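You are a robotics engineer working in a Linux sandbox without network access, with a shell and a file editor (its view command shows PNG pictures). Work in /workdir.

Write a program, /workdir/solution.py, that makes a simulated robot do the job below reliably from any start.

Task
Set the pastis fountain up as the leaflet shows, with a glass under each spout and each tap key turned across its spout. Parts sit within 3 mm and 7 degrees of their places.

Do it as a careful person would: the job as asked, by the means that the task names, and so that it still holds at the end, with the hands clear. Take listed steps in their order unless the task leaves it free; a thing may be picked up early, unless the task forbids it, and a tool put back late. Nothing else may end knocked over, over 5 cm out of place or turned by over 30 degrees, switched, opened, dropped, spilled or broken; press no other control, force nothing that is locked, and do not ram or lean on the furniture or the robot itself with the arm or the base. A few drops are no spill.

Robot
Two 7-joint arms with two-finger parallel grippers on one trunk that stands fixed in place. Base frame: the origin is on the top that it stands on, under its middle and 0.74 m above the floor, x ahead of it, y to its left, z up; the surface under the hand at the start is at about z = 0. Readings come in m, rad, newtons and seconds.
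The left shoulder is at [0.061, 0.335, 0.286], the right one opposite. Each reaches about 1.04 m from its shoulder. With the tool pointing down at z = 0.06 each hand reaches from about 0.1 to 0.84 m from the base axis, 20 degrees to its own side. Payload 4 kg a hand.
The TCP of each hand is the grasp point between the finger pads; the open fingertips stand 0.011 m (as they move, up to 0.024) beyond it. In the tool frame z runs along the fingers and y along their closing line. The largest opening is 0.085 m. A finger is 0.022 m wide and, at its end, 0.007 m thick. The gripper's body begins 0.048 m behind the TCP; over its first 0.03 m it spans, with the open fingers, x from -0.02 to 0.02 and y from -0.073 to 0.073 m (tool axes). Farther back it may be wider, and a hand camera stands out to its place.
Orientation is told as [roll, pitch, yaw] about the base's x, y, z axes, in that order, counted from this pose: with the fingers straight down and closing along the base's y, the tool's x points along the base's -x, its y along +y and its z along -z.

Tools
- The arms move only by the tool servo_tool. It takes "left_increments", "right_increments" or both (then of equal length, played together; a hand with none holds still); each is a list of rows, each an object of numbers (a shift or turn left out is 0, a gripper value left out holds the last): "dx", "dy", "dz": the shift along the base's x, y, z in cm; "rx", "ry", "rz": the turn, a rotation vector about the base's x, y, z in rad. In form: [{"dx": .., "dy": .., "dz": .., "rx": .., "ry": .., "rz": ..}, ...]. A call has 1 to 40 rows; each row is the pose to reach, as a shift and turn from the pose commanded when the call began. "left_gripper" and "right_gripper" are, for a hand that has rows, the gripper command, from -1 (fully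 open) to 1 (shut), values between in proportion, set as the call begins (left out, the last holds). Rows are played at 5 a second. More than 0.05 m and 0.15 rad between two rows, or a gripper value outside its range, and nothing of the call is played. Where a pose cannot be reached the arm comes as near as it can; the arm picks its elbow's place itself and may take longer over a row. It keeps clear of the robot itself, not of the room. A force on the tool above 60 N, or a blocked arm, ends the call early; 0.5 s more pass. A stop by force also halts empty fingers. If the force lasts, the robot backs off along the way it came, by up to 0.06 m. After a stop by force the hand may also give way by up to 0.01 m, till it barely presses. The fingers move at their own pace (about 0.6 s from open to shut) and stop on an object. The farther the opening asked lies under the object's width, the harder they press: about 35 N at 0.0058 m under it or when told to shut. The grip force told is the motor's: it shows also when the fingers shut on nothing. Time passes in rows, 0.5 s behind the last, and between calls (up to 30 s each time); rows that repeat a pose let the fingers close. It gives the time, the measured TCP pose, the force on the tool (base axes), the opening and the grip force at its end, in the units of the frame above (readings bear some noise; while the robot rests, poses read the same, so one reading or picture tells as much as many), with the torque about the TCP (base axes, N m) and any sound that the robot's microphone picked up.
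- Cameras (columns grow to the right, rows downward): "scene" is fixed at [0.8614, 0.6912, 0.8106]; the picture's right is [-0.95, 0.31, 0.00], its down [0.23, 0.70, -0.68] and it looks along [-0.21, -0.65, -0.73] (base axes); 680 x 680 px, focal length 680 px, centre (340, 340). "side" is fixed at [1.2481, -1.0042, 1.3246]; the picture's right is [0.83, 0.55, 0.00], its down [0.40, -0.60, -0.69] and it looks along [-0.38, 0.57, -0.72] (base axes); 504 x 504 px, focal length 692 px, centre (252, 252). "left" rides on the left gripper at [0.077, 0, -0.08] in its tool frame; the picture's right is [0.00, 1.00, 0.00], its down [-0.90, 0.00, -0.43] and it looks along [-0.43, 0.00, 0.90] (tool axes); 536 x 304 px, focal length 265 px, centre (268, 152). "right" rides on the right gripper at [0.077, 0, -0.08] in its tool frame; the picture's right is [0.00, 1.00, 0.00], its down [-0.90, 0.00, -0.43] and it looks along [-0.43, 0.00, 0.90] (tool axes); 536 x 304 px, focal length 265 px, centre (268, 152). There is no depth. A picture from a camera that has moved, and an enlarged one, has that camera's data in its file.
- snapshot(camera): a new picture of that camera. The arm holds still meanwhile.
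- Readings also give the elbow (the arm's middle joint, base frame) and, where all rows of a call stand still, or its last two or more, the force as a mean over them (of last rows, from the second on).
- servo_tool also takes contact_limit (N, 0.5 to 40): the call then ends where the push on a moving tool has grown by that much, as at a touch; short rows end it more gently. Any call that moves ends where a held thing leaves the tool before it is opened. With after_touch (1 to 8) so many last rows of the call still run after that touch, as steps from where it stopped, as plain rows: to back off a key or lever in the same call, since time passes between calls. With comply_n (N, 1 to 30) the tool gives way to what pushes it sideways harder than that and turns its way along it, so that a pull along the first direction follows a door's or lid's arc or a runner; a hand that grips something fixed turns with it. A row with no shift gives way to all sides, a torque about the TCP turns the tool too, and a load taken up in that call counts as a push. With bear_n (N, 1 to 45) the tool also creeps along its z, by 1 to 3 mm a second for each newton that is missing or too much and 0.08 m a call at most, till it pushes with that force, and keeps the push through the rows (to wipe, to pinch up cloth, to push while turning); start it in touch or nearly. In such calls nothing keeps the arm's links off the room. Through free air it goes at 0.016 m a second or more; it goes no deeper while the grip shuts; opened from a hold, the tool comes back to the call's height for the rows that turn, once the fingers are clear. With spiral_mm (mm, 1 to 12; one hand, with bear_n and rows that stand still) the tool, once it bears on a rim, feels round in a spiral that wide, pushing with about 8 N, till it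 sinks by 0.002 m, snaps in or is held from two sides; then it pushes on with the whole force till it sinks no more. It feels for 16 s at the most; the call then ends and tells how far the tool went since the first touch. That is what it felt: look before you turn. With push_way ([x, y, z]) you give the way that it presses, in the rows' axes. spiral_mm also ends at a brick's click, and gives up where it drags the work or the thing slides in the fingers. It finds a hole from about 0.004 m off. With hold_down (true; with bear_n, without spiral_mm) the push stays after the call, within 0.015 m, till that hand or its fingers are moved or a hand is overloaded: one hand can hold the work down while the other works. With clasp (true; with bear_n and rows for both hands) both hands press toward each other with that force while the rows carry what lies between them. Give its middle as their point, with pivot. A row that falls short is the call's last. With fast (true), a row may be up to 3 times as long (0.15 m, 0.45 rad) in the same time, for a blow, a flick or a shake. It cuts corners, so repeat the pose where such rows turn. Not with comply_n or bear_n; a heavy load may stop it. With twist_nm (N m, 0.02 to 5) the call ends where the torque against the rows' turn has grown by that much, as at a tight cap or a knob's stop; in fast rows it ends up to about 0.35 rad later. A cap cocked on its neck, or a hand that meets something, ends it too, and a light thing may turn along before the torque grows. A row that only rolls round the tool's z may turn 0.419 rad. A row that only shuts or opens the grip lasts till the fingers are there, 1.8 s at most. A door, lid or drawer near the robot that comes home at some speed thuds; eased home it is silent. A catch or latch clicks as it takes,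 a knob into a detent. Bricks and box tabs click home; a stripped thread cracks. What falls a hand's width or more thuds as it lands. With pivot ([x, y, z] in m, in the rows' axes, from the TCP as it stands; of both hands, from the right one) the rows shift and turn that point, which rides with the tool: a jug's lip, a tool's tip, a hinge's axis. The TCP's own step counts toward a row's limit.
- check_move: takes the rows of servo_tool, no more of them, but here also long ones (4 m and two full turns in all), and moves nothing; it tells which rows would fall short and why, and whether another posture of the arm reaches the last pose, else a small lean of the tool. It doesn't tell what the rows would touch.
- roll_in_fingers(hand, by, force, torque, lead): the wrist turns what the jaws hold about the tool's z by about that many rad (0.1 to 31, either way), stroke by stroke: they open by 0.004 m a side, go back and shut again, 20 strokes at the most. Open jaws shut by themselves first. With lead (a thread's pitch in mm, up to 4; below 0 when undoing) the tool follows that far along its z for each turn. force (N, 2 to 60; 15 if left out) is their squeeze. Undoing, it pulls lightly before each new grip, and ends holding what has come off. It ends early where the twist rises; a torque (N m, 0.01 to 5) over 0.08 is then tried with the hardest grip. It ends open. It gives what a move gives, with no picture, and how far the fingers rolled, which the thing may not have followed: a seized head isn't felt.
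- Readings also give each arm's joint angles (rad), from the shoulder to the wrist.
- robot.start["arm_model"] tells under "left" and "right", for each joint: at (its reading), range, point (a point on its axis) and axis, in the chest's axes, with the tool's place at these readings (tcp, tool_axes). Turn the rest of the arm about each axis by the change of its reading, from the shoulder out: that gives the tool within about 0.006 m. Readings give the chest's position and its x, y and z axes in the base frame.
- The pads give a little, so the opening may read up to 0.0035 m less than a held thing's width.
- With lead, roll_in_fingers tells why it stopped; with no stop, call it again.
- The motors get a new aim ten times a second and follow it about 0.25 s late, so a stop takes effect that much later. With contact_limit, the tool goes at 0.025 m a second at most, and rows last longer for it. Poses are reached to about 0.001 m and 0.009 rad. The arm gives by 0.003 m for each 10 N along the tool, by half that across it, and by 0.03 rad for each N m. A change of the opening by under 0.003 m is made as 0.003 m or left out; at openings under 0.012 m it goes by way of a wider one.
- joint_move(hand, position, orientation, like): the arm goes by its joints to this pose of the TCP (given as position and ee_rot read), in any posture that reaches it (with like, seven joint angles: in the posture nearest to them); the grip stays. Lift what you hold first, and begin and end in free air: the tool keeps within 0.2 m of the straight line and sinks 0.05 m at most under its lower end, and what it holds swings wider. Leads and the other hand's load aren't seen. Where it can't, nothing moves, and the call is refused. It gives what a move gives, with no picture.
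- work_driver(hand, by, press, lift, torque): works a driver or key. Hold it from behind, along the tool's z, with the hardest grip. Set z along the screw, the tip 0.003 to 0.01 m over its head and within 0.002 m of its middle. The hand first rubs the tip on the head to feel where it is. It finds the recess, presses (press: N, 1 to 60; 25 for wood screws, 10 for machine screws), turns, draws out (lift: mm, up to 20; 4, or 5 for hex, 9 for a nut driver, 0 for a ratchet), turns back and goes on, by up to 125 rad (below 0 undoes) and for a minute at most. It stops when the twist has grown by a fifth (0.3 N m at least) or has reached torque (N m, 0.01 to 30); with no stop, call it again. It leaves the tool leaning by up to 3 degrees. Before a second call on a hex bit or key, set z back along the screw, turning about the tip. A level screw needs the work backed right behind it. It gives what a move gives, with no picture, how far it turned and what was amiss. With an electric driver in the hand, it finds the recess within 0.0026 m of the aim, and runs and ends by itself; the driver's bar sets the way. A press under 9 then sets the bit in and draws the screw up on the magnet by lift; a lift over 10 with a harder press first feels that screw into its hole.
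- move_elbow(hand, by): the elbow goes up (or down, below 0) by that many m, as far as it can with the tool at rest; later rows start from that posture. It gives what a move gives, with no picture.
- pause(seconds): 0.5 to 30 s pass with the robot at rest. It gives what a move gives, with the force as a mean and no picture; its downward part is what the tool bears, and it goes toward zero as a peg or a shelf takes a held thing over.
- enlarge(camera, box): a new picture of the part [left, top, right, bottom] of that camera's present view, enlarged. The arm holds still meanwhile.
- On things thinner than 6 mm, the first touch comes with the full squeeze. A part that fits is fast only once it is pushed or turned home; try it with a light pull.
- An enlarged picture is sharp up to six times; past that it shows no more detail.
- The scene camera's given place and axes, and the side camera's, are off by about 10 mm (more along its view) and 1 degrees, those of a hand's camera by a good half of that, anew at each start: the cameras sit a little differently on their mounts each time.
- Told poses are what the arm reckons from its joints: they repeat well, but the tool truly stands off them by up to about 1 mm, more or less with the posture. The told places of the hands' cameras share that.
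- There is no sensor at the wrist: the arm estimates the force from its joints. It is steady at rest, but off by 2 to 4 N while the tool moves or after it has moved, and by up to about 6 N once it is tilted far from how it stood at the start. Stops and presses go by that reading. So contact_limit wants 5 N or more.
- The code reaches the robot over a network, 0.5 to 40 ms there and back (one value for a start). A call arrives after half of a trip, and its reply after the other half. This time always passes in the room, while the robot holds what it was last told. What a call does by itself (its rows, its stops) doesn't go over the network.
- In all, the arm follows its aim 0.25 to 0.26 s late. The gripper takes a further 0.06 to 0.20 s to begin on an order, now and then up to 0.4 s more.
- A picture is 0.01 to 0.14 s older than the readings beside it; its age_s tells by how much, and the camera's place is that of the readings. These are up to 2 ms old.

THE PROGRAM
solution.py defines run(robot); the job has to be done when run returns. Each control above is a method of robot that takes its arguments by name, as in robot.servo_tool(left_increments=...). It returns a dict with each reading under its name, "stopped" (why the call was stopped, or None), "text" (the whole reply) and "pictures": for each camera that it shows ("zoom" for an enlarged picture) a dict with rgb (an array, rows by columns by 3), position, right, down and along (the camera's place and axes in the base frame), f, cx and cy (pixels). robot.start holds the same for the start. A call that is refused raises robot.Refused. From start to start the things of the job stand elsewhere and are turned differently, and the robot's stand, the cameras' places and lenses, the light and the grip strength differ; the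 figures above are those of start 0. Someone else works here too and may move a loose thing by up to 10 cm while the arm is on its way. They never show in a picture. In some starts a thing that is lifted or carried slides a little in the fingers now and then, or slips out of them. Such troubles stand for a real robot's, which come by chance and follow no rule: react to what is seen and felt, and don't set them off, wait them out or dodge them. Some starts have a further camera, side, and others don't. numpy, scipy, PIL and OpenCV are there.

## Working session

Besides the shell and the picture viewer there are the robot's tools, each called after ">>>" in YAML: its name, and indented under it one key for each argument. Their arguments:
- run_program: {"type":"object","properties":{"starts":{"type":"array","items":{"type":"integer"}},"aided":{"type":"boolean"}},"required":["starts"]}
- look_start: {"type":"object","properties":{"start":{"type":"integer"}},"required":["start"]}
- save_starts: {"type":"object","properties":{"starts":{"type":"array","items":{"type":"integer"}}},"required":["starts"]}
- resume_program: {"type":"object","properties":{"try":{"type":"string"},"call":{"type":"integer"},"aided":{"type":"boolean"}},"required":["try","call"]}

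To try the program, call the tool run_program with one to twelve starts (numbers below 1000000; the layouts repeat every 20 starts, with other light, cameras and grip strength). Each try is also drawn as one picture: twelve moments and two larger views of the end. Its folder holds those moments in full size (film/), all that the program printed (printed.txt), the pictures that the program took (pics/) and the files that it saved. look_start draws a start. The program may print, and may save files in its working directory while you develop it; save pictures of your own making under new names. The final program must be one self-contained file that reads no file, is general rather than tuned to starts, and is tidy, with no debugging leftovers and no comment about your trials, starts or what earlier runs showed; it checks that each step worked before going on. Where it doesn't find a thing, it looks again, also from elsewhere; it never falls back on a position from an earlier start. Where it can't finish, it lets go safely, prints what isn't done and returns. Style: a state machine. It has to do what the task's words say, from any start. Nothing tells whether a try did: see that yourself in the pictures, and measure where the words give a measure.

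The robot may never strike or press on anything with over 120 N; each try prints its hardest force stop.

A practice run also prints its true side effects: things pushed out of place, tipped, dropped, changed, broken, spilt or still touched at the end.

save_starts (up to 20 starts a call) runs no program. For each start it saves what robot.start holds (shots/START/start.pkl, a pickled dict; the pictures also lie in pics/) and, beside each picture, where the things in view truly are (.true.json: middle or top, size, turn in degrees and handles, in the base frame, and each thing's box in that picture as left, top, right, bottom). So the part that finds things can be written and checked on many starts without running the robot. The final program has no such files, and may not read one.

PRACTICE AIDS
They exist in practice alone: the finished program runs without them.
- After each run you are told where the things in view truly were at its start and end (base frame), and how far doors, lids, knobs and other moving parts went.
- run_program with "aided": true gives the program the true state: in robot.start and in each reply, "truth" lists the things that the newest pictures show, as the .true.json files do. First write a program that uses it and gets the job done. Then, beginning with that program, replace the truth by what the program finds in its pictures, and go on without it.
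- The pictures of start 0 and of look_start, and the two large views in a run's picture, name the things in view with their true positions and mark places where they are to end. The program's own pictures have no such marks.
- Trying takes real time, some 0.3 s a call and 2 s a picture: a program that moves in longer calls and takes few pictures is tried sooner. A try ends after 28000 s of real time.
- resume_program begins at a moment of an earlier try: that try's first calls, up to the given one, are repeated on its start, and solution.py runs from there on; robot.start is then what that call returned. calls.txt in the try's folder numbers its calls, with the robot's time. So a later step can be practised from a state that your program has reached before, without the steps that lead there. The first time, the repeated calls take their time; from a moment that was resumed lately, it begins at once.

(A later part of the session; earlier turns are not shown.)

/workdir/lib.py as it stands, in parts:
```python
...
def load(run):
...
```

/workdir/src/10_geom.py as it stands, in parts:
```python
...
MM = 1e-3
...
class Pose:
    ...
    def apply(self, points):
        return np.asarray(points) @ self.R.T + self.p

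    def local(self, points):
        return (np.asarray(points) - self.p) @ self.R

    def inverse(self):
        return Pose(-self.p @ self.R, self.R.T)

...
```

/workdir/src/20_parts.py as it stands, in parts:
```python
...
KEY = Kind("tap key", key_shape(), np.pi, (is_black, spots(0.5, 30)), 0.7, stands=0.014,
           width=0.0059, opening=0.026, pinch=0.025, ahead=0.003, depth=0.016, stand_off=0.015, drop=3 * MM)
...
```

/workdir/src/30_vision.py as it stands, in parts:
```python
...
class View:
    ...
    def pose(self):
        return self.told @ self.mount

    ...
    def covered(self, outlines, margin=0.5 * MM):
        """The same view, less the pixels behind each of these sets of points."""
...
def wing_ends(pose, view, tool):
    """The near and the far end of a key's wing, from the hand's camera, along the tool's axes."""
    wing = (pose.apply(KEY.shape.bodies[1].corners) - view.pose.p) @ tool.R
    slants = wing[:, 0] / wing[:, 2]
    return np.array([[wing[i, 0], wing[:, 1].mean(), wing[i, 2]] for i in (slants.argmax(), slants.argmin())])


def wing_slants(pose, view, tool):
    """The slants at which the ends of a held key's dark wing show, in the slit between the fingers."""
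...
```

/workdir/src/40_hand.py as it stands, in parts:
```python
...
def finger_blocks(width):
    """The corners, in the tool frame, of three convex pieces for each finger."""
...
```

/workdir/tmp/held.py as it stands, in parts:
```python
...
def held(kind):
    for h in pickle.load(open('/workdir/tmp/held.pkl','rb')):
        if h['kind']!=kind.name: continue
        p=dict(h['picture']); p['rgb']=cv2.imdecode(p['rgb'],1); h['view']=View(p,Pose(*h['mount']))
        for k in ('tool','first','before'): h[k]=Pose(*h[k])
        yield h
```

```bash
cd /workdir; cat src/50_job.py
```

```text
# ---------------------------------------------------------------- the job

CLEARANCE = 0.02
SURE = 0.7
MOST_SETBACKS = 12
WORK_AREA = np.array([0.55, 0.0, 0.0]), 0.32
SIDE = 0.29


class Job:
    """The state machine. Each state is a method that returns the next state, or None at the end."""

    def __init__(self, robot):
        self.robot = robot
        readings = dict(robot.start)
        self.hands = [Hand(robot, side, readings) for side in ("left", "right")]
        self.places = leaflet()
        self.fitted, self.loose = {}, []
        self.foot_seen_by = {}
        self.hand, self.place, self.part, self.lost = self.hands[0], None, None, None
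        self.resume, self.setbacks, self.in_doubt = self.get_ready, 0, False

    def run(self):
        state = self.get_ready
        while state:
            try:
                state = state()
            except (Trouble, self.robot.Refused) as trouble:
                print(f"{state.__name__}: {trouble}")
                self.setbacks += 1
                if self.setbacks < MOST_SETBACKS:
                    state = self.recover
                else:
                    state = self.give_up if self.setbacks < MOST_SETBACKS + 4 else None
        left = [place.kind.name for place in self.places if place not in self.fitted]
        print("Not done: " + ", ".join(left) if left else "The fountain is set up.")

    # what is known of the table

    @property
    def foot(self):
        return self.fitted[self.places[0]]

    def parts(self, but=None):
        return [part for part in (*self.fitted.values(), *self.loose) if part is not but]

    def missing(self, kind):
        return sum(place.kind is kind for place in self.places) > sum(part.kind is kind for part in self.parts())

    def open_places(self):
        """The empty places, but for those that the crown or the globe has put out of reach."""
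        first = max(self.places.index(place) for place in self.fitted if place.kind in (FOOT, CROWN, GLOBE))
        return [place for place in self.places[first:] if place not in self.fitted]

    def hand_for(self, point):
        return self.hands[int(point[1] < self.foot.pose.p[1])]

    def seat(self, place):
        """Where a place's part belongs, from where the part under it is."""
        base = self.fitted[place.base].pose
        if place.kind in (STEM, CROWN):
            base = upright(base.p, self.foot.pose.yaw)
        return base @ place.seat

    def target(self, place):
        """The seat, shifted within its play toward where it is meant to be over the foot."""
        seat = self.seat(place)
        off = ((self.foot_seen_by[self.hand] @ place.on_foot).p - seat.p) * [1, 1, 0]
        return seat.shifted(unit(off) * min(np.linalg.norm(off), 0.45 * MM))

    # ways through the room

    def top_near(self, start, end, radius):
        """The highest point of the parts within a radius of a way, seen from above."""
        way, top = (end - start)[:2], BOARD
        for corners in (part.corners for part in self.parts()):
            along = np.clip((corners - start)[:, :2] @ way / (way @ way + 1e-9), 0, 1)
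            near = np.linalg.norm((corners - start)[:, :2] - along[:, None] * way, axis=1) < radius
            top = max(top, corners[near, 2].max(initial=BOARD))
        return top

    def clear_height(self, hand, start, end):
        """The least height of the TCP at which the hand and its load pass over everything on a way."""
        below, radius = 0.025, hand.width / 2 + 0.02
        if hand.load:
            below = max(below, hand.load.corners[:, 2].max())
            radius = max(radius, np.linalg.norm(hand.load.corners[:, :2], axis=1).max())
        return CLEARANCE + max(self.top_near(start, end, radius + 0.025) + below, self.top_near(start, end, 0.125))

    def cross(self, hand, goal, opening=None):
        """Up, across and down to a pose."""
        start = hand.aim
        height = self.clear_height(hand, start.p, goal.p)
        corners = [hand.within_reach(pose.raised(height - pose.p[2])) for pose in (start, goal) if pose.p[2] < height]
        hand.go(*corners, goal, opening=opening)

    def park(self, hand):
        if apart(hand.aim, hand.rest) > 0.01:
            self.cross(hand, hand.rest)

    def travel(self, hand, goal, opening=None):
        """Crosses to a pose, with the other hand out of the way."""
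        self.park(self.hands[self.hands[0] is hand])
        self.hand = hand
        self.cross(hand, goal, opening)

    def look_out(self, hand, point, yaw, height, slant):
        """Takes the TCP to that height, where the camera sees a point at a slant from straight down."""
        pose = pointing_down([*point[:2], height], hand.sign * yaw)
        back = (pose.apply(hand.lens.p)[2] - point[2]) * np.tan(slant) - hand.lens.p[0]
        pose = hand.within_reach(pose.shifted(pose.R[:, 0] * back))
        pose.p[2] = max(height, self.clear_height(hand, pose.p, pose.p))
        self.travel(hand, pose, FULL_OPENING)

    def tool_yaws(self, hand, kind, yaw):
        """The yaws of the tool that suit a part turned by that yaw, the handiest first."""
        period = kind.period or np.pi / 8
        yaws = wrap(yaw if kind.period else 0, period) + period * np.arange(-10, 11)
        yaws = [y for y in yaws if -0.25 < hand.sign * y < np.pi + 0.25]
        return sorted(yaws, key=lambda y: abs(hand.sign * y - 1.0))

    # getting to know the table

    def get_ready(self):
        for hand in self.hands:
            self.hand = hand
            hand.unwind()
        self.resume = self.find_foot
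        return self.find_foot

    def views_of_table(self):
        for hand in self.hands:
            yield View(self.robot.start["pictures"][hand.side])
        for hand in self.hands:
            self.look_out(hand, WORK_AREA[0], 0.5 * (self.setbacks % 3), 0.33, 0.2)
            yield hand.look_around()

    def find_foot(self):
        for view in self.views_of_table():
            for score, foot in search(FOOT, [view], *WORK_AREA, [TABLE], most=3)[:1]:
                self.note("foot", score)
                if score > SURE:
                    self.fitted[self.places[0]] = foot
                    return self.calibrate
        raise Trouble("the foot is not found")

    def calibrate(self):
        """Finds how each hand's camera sits on its mount, from views all round the foot."""
        for hand in self.hands:
            views, poses = [], []
            for yaw, aside in ((0.0, 0.12), (0.0, -0.02), (1.5, 0.0), (3.0, 0.0)):
                self.look_out(hand, self.foot.pose.p + [0, hand.sign * aside, 0], yaw, 0.2, 0.35)
                view = hand.look_near(self.foot.pose.p, 0.135)
                pose = search(FOOT, [view], self.foot.pose.p, 0.04, [TABLE], most=1)[0][1].pose
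                pose = upright(pose.p, self.foot.pose.yaw + wrap(pose.yaw - self.foot.pose.yaw, QUARTER))
                for reach in (6 * MM, 3 * MM):
                    pose = fit(FOOT.shape, pose, [view], [0.01] * 3 + [0.03] * 3, reach)
                self.seen("calibrate", FOOT, pose, view, likeness(Part(FOOT, pose), [view]))
                if likeness(Part(FOOT, pose), [view]) < SURE:
                    raise Trouble("the foot is not where it was")
                views.append(view)
                poses.append(pose)
            hand.mount, self.foot.pose = solve_mount(views, poses)
            self.foot_seen_by[hand] = self.foot.pose
        self.resume = self.choose
        return self.survey

    def examine(self, part):
        """Takes a close look at a resting part and corrects its pose. Tells whether it is there."""
        view, others = self.hand.look(part), self.parts(but=part)
        part.pose = refine(part, [view], others)
        self.seen("examine", part.kind, part.pose, view, likeness(part, [view], others), others)
        return likeness(part, [view], others) > SURE

    def look_for(self, kinds, centre, half, anywhere=False):
        """Searches a square from two sides for missing parts, and takes a close look at each find."""
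        hand, views, finds = self.hand_for(centre), [], []
        for yaw in np.array([0.0, 1.5]) + 0.5 * (self.setbacks % 3):
            self.look_out(hand, centre, yaw, 0.30, 0.3)
            views.append(hand.look_near(centre, half))
        self.surveyed(centre, views)
        for kind in filter(self.missing, kinds):
            heights = {kind.stands, BOARD, TABLE} if anywhere else {kind.stands}
            finds += search(kind, views, centre, half, heights, self.parts(), 8 if kind in (GLASS, KEY) else 3)
        for score, part in sorted(finds, key=lambda find: -find[0]):
            if (score > 0.45 and self.missing(part.kind)
                    and not any(part.overlaps(other) for other in self.parts()) and self.examine(part)):
                self.loose.append(part)

    def survey(self):
        """Looks over each hand's side of the foot for the loose parts."""
        for hand in self.hands:
            self.look_for(LOOSE_KINDS, self.foot.pose.p + [0, hand.sign * SIDE, 0], 0.2)
        return self.choose

    def hunt(self):
        """Looks for the part that is wanted: first where it was lost, then all over the table."""
        kind = self.place.kind
        squares = [(self.foot.pose.p + [0, aside, 0], 0.2) for aside in (SIDE, -SIDE, 0)]
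        if self.lost is not None:
            squares.insert(0, (self.lost * [1, 1, 0], 0.14))
        for centre, half in squares:
            self.look_for([kind], centre, half, anywhere=True)
            if not self.missing(kind):
                self.lost = None
                return self.choose
        self.setbacks += 3
        raise Trouble(f"the {kind.name} is not found")

    # taking a part

    def choose(self):
        """Takes the next step of the leaflet; of like parts, the one nearest to a place of its kind."""
        empty = self.open_places()
        if self.in_doubt or not empty:
            return self.inspect
        self.place = empty[0]
        if self.missing(self.place.kind):
            return self.hunt
        pairs = [(place, part) for place in empty for part in self.loose if place.kind is part.kind is self.place.kind]
        self.place, self.part = min(pairs, key=lambda pair: apart(self.seat(pair[0]), pair[1].pose))
        return self.approach

    def grip_pose(self, part, yaw):
        kind = part.kind
        return pointing_down(part.pose.p + turn_z(yaw) @ [kind.ahead, 0, kind.pinch + fingertip(kind.width)], yaw)

    def best_grip(self, hand, part):
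        """The handiest grip that leaves the open fingers room about a part."""
        def cramp(grip):
            rooms = [room(grip.local(other.corners), part.kind.opening) for other in self.parts(but=part)]
            return -min(*rooms, 0.012) + (not hand.reaches(grip.raised(0.05)))
        return min((self.grip_pose(part, yaw) for yaw in self.tool_yaws(hand, part.kind, part.pose.yaw)), key=cramp)

    def approach(self):
        """Comes down over the part, until two looks in a row show it in one place."""
        part, kind, hand = self.part, self.part.kind, self.hand_for(self.part.pose.p)
        grip = self.best_grip(hand, part)
        self.travel(hand, grip.raised(max(self.clear_height(hand, grip.p, grip.p) - grip.p[2], 0.05)), kind.opening)
        for look in range(5):
            before = part.pose
            if not self.examine(part):
                self.loose.remove(part)
                self.lost = before.p
                raise Trouble(f"the {kind.name} is not where it was")
            if look and apart(before, part.pose) < 1.5 * MM:
                return self.grasp
            hover = self.best_grip(hand, part).raised(kind.shape.height - kind.pinch + 0.012)
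            hand.go(hover.raised(hand.aim.p[2] - hover.p[2]), hover)
        raise Trouble(f"the {kind.name} does not stand still")

    def grasp(self):
        hand, part, kind = self.hand, self.part, self.part.kind
        yaw = min(self.tool_yaws(hand, kind, part.pose.yaw), key=lambda y: abs(y - hand.yaw_of(hand.aim)))
        if hand.feel(self.grip_pose(part, yaw)):
            raise Trouble(f"the fingers met something beside the {kind.name}")
        hand.set_fingers(kind.width - 4 * MM)
        hand.play([hand.aim] * 2)
        if abs(hand.width - kind.width) > 2.5 * MM:
            raise Trouble(f"the fingers missed the {kind.name}")
        held = hand.pose.inverse() @ upright(part.pose.p, hand.pose.yaw)
        held.p[1] = 0
        hand.load = Part(kind, held)
        self.loose.remove(part)
        hand.go(hand.aim.raised(0.025))
        hand.load.pose = self.measure_load()
        return self.carry

    def measure_load(self):
        """How the load sits in the fingers now."""
        hand, kind = self.hand, self.hand.load.kind
        part = Part(kind, hand.load_pose)
        view = hand.look(part)
        score, part.pose = refine_held(part, view, hand.pose)
        self.seen("load", kind, part.pose, view, score, (), hand.load_pose)
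        if score < 0.35:
            raise Trouble(f"the {kind.name} is not seen in the fingers")
        return hand.pose.inverse() @ part.pose

    # fitting it

    def tool_for(self, seat):
        """The tool pose that puts the load on a seat, at the yaw nearest to the tool's present one."""
        hand, kind = self.hand, self.hand.load.kind
        now = (hand.aim @ hand.load.pose).yaw
        yaw = now - wrap(now - seat.yaw, kind.period) if kind.period else now
        return upright(seat.p, yaw) @ hand.load.pose.inverse()

    def carry(self):
        """Brings the load beside its place, so that the place shows."""
        hand, kind = self.hand, self.place.kind
        seat = self.seat(self.place)
        beside = pointing_down(seat.p, self.tool_yaws(hand, kind, seat.yaw)[0])
        beside = beside.shifted(-beside.R[:, 0] * kind.stand_off)
        beside.p[2] = self.clear_height(hand, beside.p, seat.p)
        self.travel(hand, beside)
        return self.sight

    def sight(self):
        """Measures the part on which the load is to sit."""
        hand, base = self.hand, self.fitted[self.place.base]
        others = self.parts(but=base)
        view = hand.past_load(hand.look_near(self.seat(self.place).p + UP * self.place.kind.depth / 2, 0.05))
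        slack = standing(3 * MM, 0.01 if base.kind.period else 1e-4)
        found = Part(base.kind, fit(base.kind.shape, base.pose, [view], slack, 4 * MM, others))
        self.seen("sight", base.kind, found.pose, view, likeness(found, [view], others, 0.02), others, base.pose)
        if likeness(found, [view], others, 0.02) < 0.8:
            self.follow_fountain()
            raise Trouble(f"the {base.kind.name} is not where it was")
        base.pose = found.pose
        if base is self.foot:
            self.foot_seen_by[hand] = base.pose
        return self.line_up

    def follow_fountain(self):
        """Looks whether the foot has been moved with all that is on it, or the part under the load alone."""
        hand, base = self.hand, self.fitted[self.place.base]
        view, before = hand.past_load(hand.look_around()), self.foot.pose
        for score, foot in search(FOOT, [view], before.p, 0.12, [TABLE], most=3, least=0.3)[:1]:
            if score > 0.6:
                move = upright(foot.pose.p, before.yaw + wrap(foot.pose.yaw - before.yaw, QUARTER)) @ before.inverse()
                for part in self.fitted.values():
                    part.pose = move @ part.pose
                self.foot_seen_by = {seer: move @ pose for seer, pose in self.foot_seen_by.items()}
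        found = Part(base.kind, refine(base, [view], self.parts(but=base), 0.3))
        if likeness(found, [view], self.parts(but=base), 0.3) > 0.6:
            base.pose = found.pose

    def line_up(self):
        """Holds the load just over the mouth of its place."""
        hand, kind = self.hand, self.place.kind
        mouth = self.target(self.place).raised(kind.depth + 2 * MM)
        above = self.tool_for(mouth.raised(0.013))
        hand.go(above.raised(max(0, hand.aim.p[2] - above.p[2])), above)
        hand.load.pose = self.measure_load()
        if hand.feel(self.tool_for(mouth), 3 * MM):
            raise Trouble(f"the {kind.name} met something over its place")
        for _ in range(8):
            miss = (hand.load_pose.p - mouth.p) * [1, 1, 0]
            if np.linalg.norm(miss) < kind.play:
                break
            hand.play([hand.aim.shifted(-0.6 * miss)] * 2)
        if np.linalg.norm(self.measure_load().p - hand.load.pose.p) > 2 * MM:
            raise Trouble(f"the {kind.name} slid in the fingers")
        return self.insert

    def gap(self):
        """How far the load is over the height at which it is let go."""
        return self.hand.load_pose.p[2] - self.seat(self.place).p[2] - self.place.kind.drop

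    def insert(self):
        hand, kind = self.hand, self.place.kind
        touched = hand.feel(hand.aim.raised(-self.gap()), 1.5 * MM)
        self.note("insert", touched, hand.read("wrist_force"), (hand.load_pose.p - self.target(self.place).p) / MM)
        if self.gap() > 3 * MM and kind in (STEM, CROWN):
            hand.play([hand.aim] * 3, bear_n=8, spiral_mm=4)
            self.note("spiral", hand.read("wrist_force"), (hand.load_pose.p - self.target(self.place).p) / MM)
        if self.gap() > 3 * MM:
            raise Trouble(f"the {kind.name} does not go in")
        return self.release

    def release(self):
        hand, kind = self.hand, self.place.kind
        self.fitted[self.place] = Part(kind, self.seat(self.place))
        hand.let_go(kind.opening)
        hand.go(hand.aim.raised(kind.shape.height - kind.pinch + 0.025))
        return self.verify

    # checking

    def check(self, place, leeway):
        """Takes a close look at a fitted part. If it is off its seat, it counts as loose or lost again."""
        part, seat = self.fitted[place], self.seat(place)
        kind, others, view = part.kind, self.parts(but=part), self.hand.look(part)
        spin, lift = 0.05 if kind.period else 1e-4, 0.2 * MM if kind is KEY else 2 * MM
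        if kind is KEY:
            part.pose = seat
        found = Part(kind, fit(kind.shape, part.pose, [view], [2 * MM, 2 * MM, lift, 0.02, 0.02, spin], 3 * MM, others))
        score = likeness(found, [view], others, 0.3)
        self.seen("check", kind, found.pose, view, score, others, seat)
        if (score > 0.55 and np.linalg.norm(found.pose.p - seat.p) < leeway
                and angle_between(seat, found.pose) < min(0.1, 5 * MM / kind.shape.radius)):
            part.pose = fit(kind.shape, part.pose, [view], standing(2 * MM, spin), 3 * MM, others)
            return
        del self.fitted[place]
        part.pose = found.pose
        self.loose.append(part)
        raise Trouble(f"the {kind.name} is not on its seat")

    def verify(self):
        self.check(self.place, 2.8 * MM)
        return self.choose

    def inspect(self):
        """Checks from both sides the fitted parts that a knock would shift."""
        places = [place for place in self.places
                  if place.kind in (GLASS, CROWN, KEY, LID) and place in self.fitted and place.base in self.fitted]
        for hand in self.hands if places else ():
            self.look_out(hand, self.foot.pose.p + [0, hand.sign * 0.15, 0.1], 0.0, 0.32, 0.25)
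            for place in places:
                if place.kind in (CROWN, LID) or self.hand_for(self.seat(place).p) is hand:
                    self.check(place, 5 * MM)
        self.in_doubt = False
        return self.choose if self.open_places() else self.finish

    # setbacks, and the end

    def recover(self):
        """Gets the hand clear of things, and goes back to the start of the step."""
        hand = self.hand
        self.debug_recover()
        if self.part and apart(hand.pose, self.foot.pose) < 0.15:
            self.in_doubt = True
        if hand.load and not hand.holds:
            self.lost = hand.pose.p
            hand.let_go(hand.load.kind.opening)
        elif not hand.load and self.part and hand.width < self.part.kind.opening - 3 * MM:
            hand.let_go(self.part.kind.opening)
        hand.go(hand.within_reach(hand.aim.raised(0.04)))
        return self.carry if hand.load else self.resume

    def give_up(self):
        """Sets the load down where it came from."""
        hand = self.hand
        if hand.load and hand.holds:
            if self.setbacks < MOST_SETBACKS + 2:
                self.travel(hand, self.tool_for(self.part.pose.raised(0.03)))
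            hand.feel(hand.aim.raised(self.part.pose.p[2] - hand.load_pose.p[2]))
        if hand.load:
            hand.let_go(hand.load.kind.opening)
            hand.go(hand.within_reach(hand.aim.raised(0.05)))
        return self.finish

    def finish(self):
        for hand in self.hands:
            self.park(hand)


def run(robot):
    Job(robot).run()
```

```bash
cd /workdir; cat src/90_dev.py; cat lib.py; cat nt.sh; cat tmp/held.py; cat tmp/k10.py; cat tmp/mkheld.py; ls tmp; ls runs | tail -20
```

```text
# ================================================================ development only
import pickle, traceback, io
np.set_printoptions(precision=4, suppress=True, linewidth=200)
NAMES = {'fountain foot': FOOT, 'fountain stem': STEM, 'pastis glass': GLASS, 'tap crown': CROWN, 'tap key': KEY, 'red seal': SEAL, 'glass globe': GLOBE, 'ice strainer': STRAINER, 'fountain lid': LID}
LOG = []; TRACE = []
class Spy:
    def __init__(s, robot):
        s.r = robot; s.start = robot.start; s.Refused = robot.Refused; s.n = 0; s.truth = robot.start.get('truth'); s.t = 0
    def __getattr__(s, name):
        def call(**kw):
            if s.n > 800: raise SystemError('call budget')
            r = getattr(s.r, name)(**kw); s.n += 1
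            s.t = r.get('t', s.t)
            if r.get('truth'): s.truth = r['truth']
            TRACE.append((s.n, name, {k: v for k, v in r.items() if k not in ('pictures', 'text', 'arm_model')}))
            for p in r['pictures'].values(): p['call'] = s.n; p['truth'] = r.get('truth')
            for l in r['text'].split('\n'):
                if l and not any(l.startswith(k) for k in ('t:', 'left_', 'right_', 'chest', 'taken')) and 'joints allow' not in l and 'times; it' not in l: print(f'   |{s.n}|', l)
            return r
        return call
_init = View.__init__
def _vinit(s, picture, mount=None):
    _init(s, picture, mount); s.picture = picture
View.__init__ = _vinit
def pack(v):
    p = dict(v.picture); p['rgb'] = cv2.imencode('.png', p['rgb'])[1]
    return dict(picture=p, mount=(v.mount.p, v.mount.R), free=cv2.imencode('.png', v.free)[1])
def tpose(t): return upright([*t['centre'][:2], t['foot_top_z'][0]], np.radians(t['yaw']))
NOTES = io.StringIO()
def note(s, *a): print(f'[{s.robot.n} t{s.robot.t}]', *[round(float(x), 4) if isinstance(x, (float, np.floating)) else x for x in a], file=NOTES)
def seen(s, tag, kind, pose, view, score, others=(), before=None):
    extra = []
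    if before is not None: extra += ['moved', ((pose.p - before.p) / MM).round(2), np.degrees(turn_between(before.R, pose.R)).round(1)]
    ts = [t for t in view.picture.get('truth') or [] if NAMES.get(t['name']) is kind]
    if ts:
        t = min(ts, key=lambda t: apart(tpose(t), pose)); extra += ['truth', t['centre'], t['foot_top_z'], t['yaw'], t.get('tilt'), 'err', ((pose.p - tpose(t).p) / MM).round(1)]
    s.note(tag, kind.name, round(score, 2), pose.p, round(np.degrees(pose.yaw), 1), *extra)
    LOG.append(dict(tag=tag, kind=kind.name, pose=(pose.p, pose.R), before=before and (before.p, before.R), views=[pack(view)], score=score, others=[(o.kind.name, o.pose.p, o.pose.R) for o in others], call=s.robot.n))
Job.note, Job.seen = note, seen
def surveyed(s, centre, views):
    LOG.append(dict(tag='survey', centre=centre, views=[pack(v) for v in views], foot=(s.foot.pose.p, s.foot.pose.R), call=s.robot.n, others=[(o.kind.name, o.pose.p, o.pose.R) for o in s.parts()]))
def debug_recover(s):
    s.note('recover at', s.hand.pose.p, s.hand.width, s.hand.read('grasp_force')); print('   at call', s.robot.n)
Job.surveyed, Job.debug_recover = surveyed, debug_recover
def run(robot):
    try: Job(Spy(robot)).run()
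    except Exception: print(traceback.format_exc()[-700:])
    open('notes.txt', 'w').write(NOTES.getvalue()); pickle.dump(LOG, open('log.pkl', 'wb')); pickle.dump(TRACE, open('trace.pkl', 'wb'))
import glob,pickle,time
for _f in sorted(glob.glob('/workdir/src/[1-5]*.py')): exec(compile(open(_f).read(),_f,'exec'))
from mont import mont
np.set_printoptions(precision=4,suppress=True,linewidth=200)
NAMES={'fountain foot':FOOT,'fountain stem':STEM,'pastis glass':GLASS,'tap crown':CROWN,'tap key':KEY,'red seal':SEAL,'glass globe':GLOBE,'ice strainer':STRAINER,'fountain lid':LID}
def tpose(t): return upright([*t['centre'][:2],t['foot_top_z'][0]],np.radians(t['yaw']))
def draw(v,sh,ps,scale=2,im=None,col=(0,255,0),others=()):
    if im is None:
        im=np.clip(v.image[...,::-1],0,255); im=(im*(0.6+0.4*v.free[...,None])).astype(np.uint8)
        im=cv2.resize(im,None,fx=scale,fy=scale,interpolation=cv2.INTER_CUBIC)
    X,_=v.edges_of(sh,ps,others)
    for u in v.project(X)*scale-0.5:
        if np.abs(u).max()<1e4: cv2.circle(im,tuple(np.round(u*16).astype(int)),12,col,-1,cv2.LINE_AA,4)
    return im
import json,os
KINDS={k.name:k for k in NAMES.values()}
def unpack(d):
    p=dict(d['picture']); p['rgb']=cv2.imdecode(p['rgb'],1); v=View(p,Pose(*d['mount'])); v.free=cv2.imdecode(d['free'],0); v.picture=p; return v
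def load(run):
    d=glob.glob(f'/workdir/runs/{run.rstrip("/")}')[0]; L=pickle.load(open(d+'/log.pkl','rb'))
    for l in L:
        l['views']=[unpack(v) for v in l['views']]
        for k in ('pose','before','foot'):
            if l.get(k): l[k]=Pose(*l[k])
        if 'kind' in l: l['kind']=KINDS[l['kind']]
        l['others']=[Part(KINDS[n],Pose(p,R)) for n,p,R in l.get('others',[])]
    return L
def pics(run):
    out=[]
    for f in sorted(glob.glob(f'/workdir/runs/{run}*/pics/*_zoom.png')):
        j=json.load(open(f[:-3]+'json')); j['rgb']=cv2.imread(f)[...,::-1].copy(); out.append(j)
    return out
#!/bin/bash
# nt.sh RUN FROM TO : compact notes
awk -v a=$2 -v b=$3 '{n=substr($1,2)+0; if(n>=a&&n<=b) print}' /workdir/runs/$1/notes.txt | sed -E 's/ t[0-9.]+\]/]/; s/ +/ /g; s/\[ /[/g; s/ \]/]/g; s/truth (\[[^]]*\]) \[[^]]*\]/T\1/'
import sys; sys.path.insert(0,'/workdir')
from lib import *
def held(kind):
    for h in pickle.load(open('/workdir/tmp/held.pkl','rb')):
        if h['kind']!=kind.name: continue
        p=dict(h['picture']); p['rgb']=cv2.imdecode(p['rgb'],1); h['view']=View(p,Pose(*h['mount']))
        for k in ('tool','first','before'): h[k]=Pose(*h[k])
        yield h
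from held import *
rng=np.random.default_rng(0)
STEP=int(os.environ.get('STEP',1))
for K in [KINDS[a] for a in sys.argv[1:]]:
  E=[]; t0=time.time()
  for i,h in enumerate(held(K)):
    tool=h['tool']; v=h['view'].covered((tool.apply(b) for b in finger_blocks(h['w']))); pose=tool@h['first']; t=h['truth']
    if not t or h['idx']>2: continue
    mid=K.shape.middle
    tr=(tool.local(t['centre'])-tool.local(pose.apply(mid)))/MM
    if i%STEP and np.abs(tr).max()<2.2: continue
    sc,p=refine_held(Part(K,pose),v,tool); d=(p.apply(mid)-pose.apply(mid))@tool.R/MM
    off=np.array([[rng.choice([-5.5,5.5]),0,0],[0,0,-rng.uniform(2.5,6)]][rng.integers(2)])
    rv=rng.uniform(-0.07,0.07,3)*[K is GLASS,1,K is CROWN]
    sc2,p2=refine_held(Part(K,p.turned(tool.R@rv,p.apply(UP*K.pinch)).shifted(tool.R@off*MM)),v,tool); d2=(p2.p-p.p)@tool.R/MM; r2=np.degrees(turn_between(p.R,p2.R)@tool.R)
    E.append(np.r_[d-tr,d2,r2,sc,sc2])
    if np.abs(d-tr).max()>2.3 or np.abs(tr).max()>2.4 or np.abs(d2[:2]).max()>1.5 or abs(d2[2])>3 or np.abs(r2[:2]).max()>2 or min(sc,sc2)<0.55 or abs(np.degrees(p.tilt)-t.get('tilt',0))>2: print(h['run'],h['call'],h['idx'],'fit',d.round(1),round(sc,2),'tilt',round(np.degrees(p.tilt),1),'| off',off.round(1),d2.round(1),r2.round(1),round(sc2,2),'| truth',tr.round(1),t.get('tilt'))
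  E=np.array(E); print('==',K.name,len(E),np.median(E,0).round(2),(1.48*np.median(np.abs(E-np.median(E,0)),0)).round(2),round(time.time()-t0))
import sys; sys.path.insert(0,'/workdir'); sys.path.insert(0,'/workdir/tmp')
from lib import *
from t11 import toolat
out=[]
for d in sorted(glob.glob('runs/009_*')+glob.glob('runs/01*')):
    run=d.split('/')[-1]
    if not os.path.exists(d+'/trace.pkl'): continue
    T=pickle.load(open(d+'/trace.pkl','rb')); R=pickle.load(open(d+'/log.pkl','rb'))
    first=None
    for l in R:
        if l['tag']=='examine': first=None
        if l['tag']!='load': continue
        v=unpack(l['views'][0]); tool,w=toolat(T,l['call'],v); k=KINDS[l['kind']]
        before=Pose(*l['before'])
        if first is None: first=tool.inverse()@before; idx=0
        else: idx+=1
        ts=[t for t in v.picture['truth'] or [] if NAMES.get(t['name']) is k]
        t=min(ts,key=lambda t:np.linalg.norm(t['centre']-before.apply(k.shape.middle))) if ts else None
        pic=dict(l['views'][0]['picture']); pic['truth']=None
        out.append(dict(run=run,call=l['call'],kind=k.name,picture=pic,mount=l['views'][0]['mount'],tool=(tool.p,tool.R),w=w,first=(first.p,first.R),idx=idx,truth=t,before=l['before']))
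pickle.dump(out,open('tmp/held.pkl','wb')); print(len(out))
50_job_old.py
a.png
b.png
c1.py
c2.py
c3.py
fit_crown.png
fit_glass.png
fit_globe.png
fit_key.png
fit_lid.png
fit_seal.png
fit_stem.png
fit_strainer.png
held.pkl
held.py
k1.py
k10.py
k10a.txt
k10b.txt
k11.py
k12.py
k2.py
k3.py
k4.py
k5.py
k6.py
k7.py
k8.py
k9.py
m0.png
m1.png
m2.png
m3.png
mkheld.py
o1.txt
r1.py
t1.py
t10.py
t11.py
t12.py
t13.py
t14.py
t2.py
t3.py
t4.py
t5.py
t6.py
t7.py
t8.py
t9.py
009_start6
009_start7
009_start8
009_start9
010_start10
010_start17
010_start18
010_start19
010_start28
010_start5
010_start7
010_start8
011_start10
011_start18
011_start20
011_start21
011_start22
011_start23
011_start7
011_start8
```

```bash
cd /workdir; grep -n "def wing_ends" -A 75 solution.py | head -120
```

```text
(no output)
```

```bash
cd /workdir; cp solution.py tmp/solution_011.py; grep -n "^def " solution.py; sed -n '/^def refine(/,/^def search/p' solution.py; cat tmp/k9.py | head -70
```

```text
18:def unit(v):
22:def turn(vector):
26:def turn_z(angle):
30:def turn_between(start, end):
34:def wrap(angle, period):
75:def upright(p, yaw=0.0):
79:def blend(start, end, share):
83:def angle_between(a, b):
87:def apart(a, b):
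94:def spread(counts):
182:def box(xs, ys, zs):
231:def rod(start, end, radius):
239:def foot_shape():
247:def stem_shape():
254:def glass_shape():
259:def crown_shape():
271:def key_shape():
277:def seal_shape():
281:def globe_shape():
288:def strainer_shape():
293:def lid_shape():
298:def is_brass(r, g, b):
302:def is_black(r, g, b):
306:def is_red(r, g, b):
310:def is_steel(r, g, b):
314:def spots(radius, height):
371:def leaflet():
493:def scan(shape, pose, shifts, views, blur, others=(), samples=160, least=0.75):
513:def agreement(shape, pose, views, others=(), least=0.75):
517:def sweep(shape, poses, shifts, views, blur, others=(), least=0.75):
524:def fit(shape, pose, views, slack, reach=3 * MM, others=(), axes=np.eye(3)):
555:def solve_mount(views, poses):
574:def grid(half, step):
579:def standing(shift, yaw=0.2, height=0.1 * MM):
584:def has_colour(part, views):
594:def likeness(part, views, others=(), least=0.75):
599:def refine(part, views, others=(), least=0.75):
611:def wing_slide(pose, view, tool):
634:def refine_held(part, view, tool):
652:def search(kind, views, centre, half, heights, others=(), most=6, least=0.75):
688:def fingertip(width):
694:def finger_blocks(width):
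703:def room(points, opening):
713:def pointing_down(position, yaw):
1292:def run(robot):
1317:def _vinit(s, picture, mount=None):
1320:def pack(v):
1323:def tpose(t): return upright([*t['centre'][:2], t['foot_top_z'][0]], np.radians(t['yaw']))
1325:def note(s, *a): print(f'[{s.robot.n} t{s.robot.t}]', *[round(float(x), 4) if isinstance(x, (float, np.floating)) else x for x in a], file=NOTES)
1326:def seen(s, tag, kind, pose, view, score, others=(), before=None):
1335:def surveyed(s, centre, views):
1337:def debug_recover(s):
1340:def run(robot):
def refine(part, views, others=(), least=0.75):
    """The exact pose of a part that rests on something, from a pose that is some mm off."""
    kind, shape = part.kind, part.kind.shape
    yaws = np.arange(-3, 4) * 1.5 * MM / shape.radius if kind.period else [0.0]
    poses = [part.pose.turned(UP * yaw, part.middle) for yaw in yaws]
    pose = sweep(shape, poses, grid(8 * MM, 0.5 * MM), views, 0.4 * MM, others, least)
    if kind is STEM:
        poses = [pose.turned(pose.R[:, 2] * yaw, pose.p) for yaw in np.arange(0, QUARTER, 0.05)]
        pose = sweep(Shape(shape.bodies[1]), poses, np.zeros((1, 3)), views, 0.0)
    return fit(shape, pose, views, standing(2 * MM, 0.05 if kind.period else 1e-4), 1.5 * MM, others)


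def wing_slide(pose, view, tool):
    """How far a held key has slid along and down the pads. Little of it shows but its dark wing, in the slit
    between the fingers. The wing's two ends are seen at different slants, which tells the two ways apart."""
    eye = tool.local(view.pose.p)
    wing = tool.local(pose.apply(KEY.shape.bodies[1].corners)) - eye
    slants = wing[:, 0] / wing[:, 2]
    ends = wing[[slants.argmax(), slants.argmin()]]
    rays, found = np.arange(slants.max() + 0.12, slants.min() - 0.16, -0.0008), []
    for aside in wing[:, 1].mean() + np.linspace(-1.5, 1.5, 7) * MM:
        line = eye + np.outer(rays, [ends[0, 2], 0, 0]) + [0, aside, ends[0, 2]]
        colours = ndimage.gaussian_filter1d(view.image[view.cells(view.project(tool.apply(line)))], 2, axis=0)
        change = np.linalg.norm(np.gradient(np.sqrt(colours), axis=0), axis=1)
        brass = np.flatnonzero((0.8 * colours[:, 0] - colours[:, 2])[:len(rays) // 2] > 18).max(initial=0)
        near = rays[np.argmax(change * (np.abs(rays - rays[brass]) < 0.005))]
        found.append((near, rays[np.argmax(change * (np.abs(rays - near + np.ptp(slants)) < 0.03))]))
    seen = np.median(found, axis=0)
    gaps = seen * ends[:, 2] - ends[:, 0]
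    along, down = np.linalg.solve(np.c_[[1, 1], -seen], gaps)
    if abs(down) < 2.8 * MM or abs(along) > abs(gaps[0]):
        along, down = gaps[0], 0.0
    return tool.R @ [along, 0, down]


def refine_held(part, view, tool):
    """The likeness and the pose of a part that may have slid or tilted between the fingers of a tool."""
    kind, finds = part.kind, []
    slack = [2 * MM, 1 * MM, 2 * MM, 0.02, 0.02, 0.02 if kind.period else 1e-4]
    if kind is KEY:
        starts, slack[:3] = [part.pose.shifted(wing_slide(part.pose, view, tool))], [0.2 * MM, 2 * MM, 0.1 * MM]
    else:
        slides = np.array(box(np.arange(-10, 10, 0.5), (-1, 0, 1), np.arange(-4, 8, 0.5))) * MM @ tool.R.T
        pinch = part.pose.apply(UP * kind.pinch)
        tilts = [part.pose.turned(tool.R[:, 0] * tilt, pinch) for tilt in np.linspace(-0.1, 0.1, 21)]
        starts = [sweep(kind.shape, poses, shifts, [view], 0.5 * MM, (), 0.3)
                  for poses, shifts in ((tilts, grid(1.5 * MM, 0.5 * MM)), ([part.pose], slides))]
    for start in starts:
        pose = fit(kind.shape, start, [view], slack, 2 * MM, (), tool.R)
        finds.append((likeness(Part(kind, pose), [view], (), 0.3), pose))
    return max(finds, key=lambda find: find[0])


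def search(kind, views, centre, half, heights, others=(), most=6, least=0.75):
from held import *
import collections
def pads(w):
    tip,half=fingertip(w)/MM,w/2/MM
    return Shape(*(Block(np.array(box((-11,11),(half,half+7),(tip-37,tip)))*[1,s,1]) for s in (-1,1)))
D=collections.defaultdict(list); ims=[]
for K in (KEY,LID,STEM,SEAL):
  for i,h in enumerate(held(K)):
    if h['idx']>1: continue
    tool=h['tool']; v=h['view']; S=pads(h['w']+0.0003)
    sh=np.array([(x,y,0) for x in np.arange(-3,3.1,0.5) for y in np.arange(-4,4.1,0.25)])*MM@tool.R.T
    p=sweep(S,[tool],sh,[v],0.3*MM)
    p=fit(S,p,[v],[3*MM,3*MM,0.1*MM,1e-4,1e-4,0.02],1*MM,(),tool.R)
    D[(h['run'],tuple(np.round(v.mount.p/MM,1)))].append(np.r_[tool.local(p.p)[:2]/MM,turn_between(tool.R,p.R)[2]*1000,agreement(S,p,[v])])
    if i%40==0: v.image=255*(v.image/255)**0.6; ims.append(draw(v,S,p,2)[:,250:820])
for k,L in D.items(): print(k[0],len(L),np.median(L,0).round(2),np.std(L,0).round(2))
mont('a.png',ims[:9],3,0.8)
```

```bash
cd /workdir; python3 slides.py '011*' | head -40; python3 slides.py '010*' | head -40;  python3 slides.py '009*' | head -40
```

```text
011_start10 59 fountain stem shift [-0.6  0.2  4.5] tilt 0 0 t 132.9 134.3 z 0.178 0.173 w 0.012 F 19.1
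011_start10 245 tap key shift [ 0.5 -0.5  3.1] tilt 1 2 t 377.4 382.8 z 0.088 0.202 w 0.006 F 28.9
011_start10 329 fountain lid shift [-2.6  0.3  0. ] tilt 0 3 t 492.7 498.2 z 0.085 0.329 w 0.0156 F 18.5
011_start21 114 pastis glass shift [ 3.1 -2.4  5.2] tilt 0 5 t 182.6 188.2 z 0.119 0.212 w 0.0499 F 18.5
011_start21 125 pastis glass shift [-0.4 -0.8 -0. ] tilt 4 0 t 198.5 200.6 z 0.123 0.11 w 0.0499 F 18.5
011_start21 191 tap key shift [-0.5 -0.5  3.2] tilt 0 2 t 285.5 290.3 z 0.088 0.201 w 0.0059 F 27.7
011_start21 226 tap key shift [-0.5  0.5  3.8] tilt 0 4 t 338.3 343.7 z 0.088 0.202 w 0.0059 F 27.6
011_start22 162 tap crown shift [-0.8  0.4  6. ] tilt 0 1 t 259.9 264.4 z 0.072 0.177 w 0.0415 F 20.3
011_start22 166 tap crown shift [-0.6  0.7  0.4] tilt 1 6 t 265.9 268.1 z 0.172 0.162 w 0.0415 F 20.6
011_start22 169 tap crown shift [-0.3 -0.8  0.3] tilt 6 1 t 269.8 271.1 z 0.202 0.181 w 0.0415 F 20.5
011_start22 171 tap crown shift [-0.1  0.8  0.1] tilt 1 6 t 271.1 272.6 z 0.181 0.175 w 0.0415 F 20.6
011_start22 173 tap crown shift [-0.6 -0.2  0.1] tilt 6 3 t 272.6 274.8 z 0.175 0.164 w 0.0415 F 20.7
011_start23 179 tap key shift [ 0.1 -0.2  3.1] tilt 1 2 t 280.7 285.9 z 0.088 0.202 w 0.006 F 40.7
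011_start7 195 tap key shift [-0.6 -0.2  2.5] tilt 0 1 t 305.2 310.5 z 0.088 0.202 w 0.006 F 40.3
010_start18 235 tap key shift [0.1 0.  4.3] tilt 1 2 t 357.6 363.0 z 0.089 0.202 w 0.0059 F 39.0
010_start19 95 pastis glass shift [-0.1 -1.3 -0.2] tilt 0 3 t 169.7 174.9 z 0.12 0.21 w 0.0499 F 17.7
010_start7 56 fountain stem shift [-0.2 -0.6  5.4] tilt 1 0 t 117.0 118.4 z 0.178 0.172 w 0.012 F 17.5
010_start7 152 pastis glass shift [-0.3  1.9  1.4] tilt 1 4 t 246.6 249.1 z 0.21 0.118 w 0.0499 F 18.9
010_start8 99 pastis glass shift [ 0.6 -2.5  0.1] tilt 1 4 t 168.6 171.1 z 0.211 0.118 w 0.0499 F 18.9
009_start8 345 fountain lid shift [-5.7 -0.3  0.3] tilt 2 3 t 519.8 521.4 z 0.328 0.323 w 0.0156 F 18.5
009_start8 348 fountain lid shift [-0.2  0.4 -0.4] tilt 3 0 t 523.5 526.2 z 0.309 0.3 w 0.0156 F 18.7
```

```bash
cd /workdir/tmp; cat > k13.py <<'EOF'
from held import *
R=[]; prev=None
for h in held(KEY):
    tool=h['tool']; v=h['view'].covered((tool.apply(b) for b in finger_blocks(h['w']))); pose=tool@h['first']; t=h['truth']
    if not t or h['idx']>2: continue
    tr=(tool.local(t['centre'])-tool.local(pose.apply(KEY.shape.middle)))/MM
    s=wing_slants(pose,v,tool); e=wing_ends(pose,v,tool); g=(s*e[:,2]-e[:,0])/MM
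    if h['idx']==0: g0=g; tr0=tr
    R.append((h['run'],h['call'],h['idx'],g,g-g0,tr,t.get('tilt',0),s))
G0=np.array([r[3] for r in R if r[2]==0]); print(len(G0),'first',np.percentile(G0,[0,2,16,50,84,98,100],axis=0).T.round(2), np.percentile(G0[:,1]-G0[:,0],[0,2,16,50,84,98,100]).round(2))
G1=np.array([r[4] for r in R if r[2]>0 and r[5][2]<2]); print(len(G1),'later',np.percentile(G1,[0,2,16,50,84,98,100],axis=0).T.round(2))
print(R[0][7])
for r in R:
    if r[5][2]>2 or abs(r[3][0])>1.2: print(r[0],r[1],r[2],r[3].round(2),r[4].round(2),r[5].round(1),r[6])
EOF
python3 k13.py | head -60
```

```text
92 first [[-1.37 -0.46 -0.08  0.53  1.04  1.52  1.63]
 [-1.27 -0.54  0.09  0.61  1.28  1.85  1.94]] [-0.72 -0.34 -0.05  0.16  0.33  0.61  1.84]
135 later [[-1.35 -1.14 -0.62 -0.07  0.77  1.37  1.54]
 [-1.4  -1.2  -0.55  0.05  0.84  1.71  2.05]]
[-0.7012 -1.05  ]
009_start14 217 1 [1.29 1.41] [0.52 0.72] [ 0.6 -0.9 -0.3] 0
009_start15 232 1 [1.29 1.39] [0.6  0.53] [ 1.5  0.1 -0.5] 0
009_start16 216 1 [1.3  1.31] [0.24 0.43] [ 0.  -1.  -0.1] 1
009_start4 425 1 [1.46 1.69] [0.69 0.91] [ 0.1 -0.9 -0.4] 0
009_start6 205 0 [1.63 1.9 ] [0. 0.] [0.6 0.1 0. ] 0
009_start6 209 1 [1.26 1.72] [-0.37 -0.18] [ 0.6 -0.1  0. ] 0
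009_start8 213 1 [1.2  1.52] [0.08 0.07] [0.6 0.5 0.1] 0
009_start8 227 0 [1.2  1.34] [0. 0.] [ 0.4 -0.4 -0.4] 1
009_start8 251 1 [1.22 1.53] [0.41 0.43] [ 0.9 -0.1 -0.5] 0
010_start10 193 0 [1.5  1.62] [0. 0.] [2.1 0.  0.2] 0
010_start10 197 1 [1.66 1.78] [0.16 0.16] [ 1.8 -0.3 -0.5] 0
010_start10 199 2 [1.66 1.81] [0.16 0.19] [ 1.8 -0.5  0.4] 0
010_start10 232 0 [-0.16  0.74] [0. 0.] [-1.5 -0.6  2.5] 2
010_start17 185 1 [1.8  1.61] [1.31 1.47] [ 1.4  0.  -0.6] 1
010_start17 187 2 [1.72 1.56] [1.22 1.42] [ 1.5  0.1 -0.6] 1
010_start18 239 1 [4.66 6.13] [4.18 5.76] [ 0.9 -0.3  5.3] 2
010_start18 241 2 [4.65 6.16] [4.17 5.79] [0.4 0.1 5.1] 2
010_start19 195 0 [1.44 1.84] [0. 0.] [ 0.8 -0.3 -0. ] 0
010_start19 201 2 [1.6  2.09] [0.16 0.25] [ 0.3 -0.1  0.4] 1
010_start19 239 1 [1.56 1.75] [0.58 0.22] [ 1.  -0.1  0.2] 0
010_start19 241 2 [1.81 2.13] [0.82 0.6 ] [0.9 0.1 0.1] 1
010_start28 192 1 [1.9 2.5] [1.54 1.96] [ 1.8 -0.7  1. ] 1
010_start28 194 2 [1.83 2.59] [1.47 2.05] [1.4 0.2 1. ] 1
010_start28 212 1 [2.07 2.54] [1.03 1.17] [1.1 0.5 0.6] 0
010_start28 214 2 [1.91 2.35] [0.87 0.99] [ 0.6 -0.1  0.4] 0
010_start28 227 0 [1.6  1.94] [0. 0.] [ 1.5 -0.3  0.6] 0
010_start28 231 1 [1.52 2.04] [-0.08  0.1 ] [ 1.3 -0.6  0.2] 1
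010_start28 233 2 [1.6  2.05] [0.   0.11] [ 1.1 -0.2  0. ] 0
010_start5 175 1 [1.65 1.87] [1.32 1.59] [ 1.3  0.5 -0.5] 0
010_start5 177 2 [1.57 1.59] [1.24 1.3 ] [ 1.2 -0.3 -0.9] 1
010_start8 218 1 [1.8  2.58] [1.07 1.52] [1.  0.7 1.1] 1
010_start8 220 2 [1.97 2.73] [1.23 1.67] [0.8 0.9 1.4] 1
011_start10 244 0 [-1.37 -1.27] [0. 0.] [-1.   0.5 -0.7] 1
011_start10 249 1 [0.08 1.03] [1.44 2.29] [-1.8  0.1  2.2] 2
011_start10 251 2 [0.45 1.39] [1.82 2.66] [-1.5  0.2  2.7] 2
011_start18 183 1 [-1.28 -1.33] [-1.12 -1.06] [ 0.4 -0.3 -0.7] 0
011_start20 195 1 [-1.21 -1.24] [-1.05 -0.79] [ 0.6  0.2 -0.6] 0
011_start20 197 2 [-1.21 -1.4 ] [-1.05 -0.95] [ 0.3 -0.8 -1.1] 0
011_start21 194 1 [1.59 2.53] [1.52 2.21] [-2.1 -0.   2.4] 1
011_start21 196 2 [1.22 2.19] [1.14 1.87] [-2.4  0.1  2.5] 1
011_start21 229 1 [2.99 4.01] [3.14 3.88] [-1.  -0.1  3.9] 4
011_start21 231 2 [2.77 3.79] [2.92 3.66] [-1.1  0.4  3.2] 4
011_start22 264 1 [1.46 2.19] [1.53 1.81] [ 0.1 -0.1  1.9] 1
011_start22 266 2 [1.37 2.13] [1.45 1.75] [0.1 0.3 2.2] 1
011_start23 182 1 [1.45 2.16] [1.62 2.24] [ 0.  -0.2  3.8] 2
011_start23 184 2 [0.94 1.75] [1.11 1.84] [-0.2  0.4  3.2] 2
```

```bash
cd /workdir/tmp; grep -n "def toolat" -A 12 t11.py; cat > k14.py <<'EOF'
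from held import *
import collections
D=collections.defaultdict(list)
for h in held(KEY):
    rel=h['tool'].inverse()@h['view'].told
    D[h['run']].append((h['call'],h['idx'],(rel.p/MM).round(2),(Rotation.from_matrix(rel.R).as_rotvec()*1000).round(1),h['picture'].get('age_s'),h['picture']['f'],h['picture']['cx'],h['picture']['cy']))
for r in D['011_start20']: print(*r)
T=pickle.load(open('/workdir/runs/011_start20/trace.pkl','rb'))
for n,name,r in T:
    if 190<=n<=197: print(n,name,{k:v for k,v in r.items() if k in('t','left_position','right_position','left_ee_rot','right_ee_rot')})
EOF
python3 k14.py | head -60
```

```text
4:def toolat(T,call,v):
5-    r=[r for n,_,r in T if n<call and 'left_position' in r][-1]
6-    side=min(('left','right'),key=lambda s:np.linalg.norm(r[s+'_position']-v.pose.p))
7-    return Pose(r[side+'_position'],Rotation.from_euler('xyz',r[side+'_ee_rot']).as_matrix()@TOOL_DOWN), r[side+'_width']
8-if __name__=='__main__':
9-  for run in ('009_start8','009_start14','009_start6'):
10-    T=pickle.load(open(f'runs/{run}/trace.pkl','rb'))
11-    L=[l for l in load(run) if l['tag']=='load']
12-    for l in [[l for l in L if l['kind'] is k][i] for k,i in ((KEY,0),(KEY,7),(LID,0))]:
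13-        v=l['views'][0]; tool,w=toolat(T,l['call'],v)
14-        im=cv2.resize(np.clip(255*(v.image[...,::-1]/255)**0.6,0,255).astype(np.uint8),None,fx=2,fy=2,interpolation=cv2.INTER_CUBIC)
15-        tip,half=fingertip(w)/MM,w/2/MM
16-        for sd in (-1,1):
191 0 [ 77.86   1.43 -78.84] [-350.1 -349.6 1542.8] 0.036 767.4 286.8 40.5
195 1 [ 76.52   1.26 -78.49] [-347.5 -350.6 1543.7] 0.048 767.4 278.1 40.5
197 2 [ 76.69   1.05 -78.76] [-348.4 -350.7 1543.6] 0.028 767.4 278.1 34.7
211 0 [ 77.16   0.15 -79.53] [-348.6 -348.6 1543.3] 0.021 677.1 238.6 23.0
215 1 [ 77.4    0.03 -79.3 ] [-347.8 -349.2 1544.1] 0.044 676.5 237.4 25.7
219 2 [ 77.22   0.18 -79.41] [-348.1 -349.9 1543.1] 0.027 679.8 238.5 26.3
232 0 [ 77.2    0.44 -79.5 ] [-348.5 -348.4 1544.3] 0.022 682.9 239.7 20.6
236 1 [ 76.91   0.16 -79.41] [-348.9 -347.7 1543.2] 0.041 682.9 237.1 23.2
238 2 [ 77.05   0.13 -79.41] [-348.9 -347.7 1543.3] 0.022 682.9 237.1 20.6
252 0 [ 77.87   1.58 -78.7 ] [-348.9 -350.2 1544.4] 0.02 767.4 286.8 37.6
257 1 [ 78.73   0.81 -78.65] [-350.9 -349.5 1542.5] 0.022 767.4 278.1 37.6
259 2 [ 79.06   1.04 -78.74] [-350.7 -349.1 1542.4] 0.036 767.4 281.0 40.5
190 servo_tool {'t': 299.8, 'left_position': [0.6812, 0.3708, 0.0877], 'left_ee_rot': [0.0, 0.002, 1.499], 'right_position': [0.4768, -0.414, 0.3157], 'right_ee_rot': [0.002, -0.003, -0.798]}
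191 enlarge {}
192 servo_tool {'t': 304.8, 'left_position': [0.6228, 0.0932, 0.2019], 'left_ee_rot': [-0.005, 0.002, 2.206], 'right_position': [0.4768, -0.4141, 0.3157], 'right_ee_rot': [0.002, -0.003, -0.799]}
193 enlarge {}
194 servo_tool {'t': 306.1, 'left_position': [0.6292, 0.0856, 0.196], 'left_ee_rot': [0.016, 0.0, 2.206], 'right_position': [0.4768, -0.414, 0.3158], 'right_ee_rot': [0.002, -0.003, -0.798]}
195 enlarge {}
196 servo_tool {'t': 308.1, 'left_position': [0.6294, 0.0839, 0.1824], 'left_ee_rot': [0.013, 0.007, 2.197], 'right_position': [0.4768, -0.414, 0.3157], 'right_ee_rot': [0.002, -0.003, -0.798]}
197 enlarge {}
```

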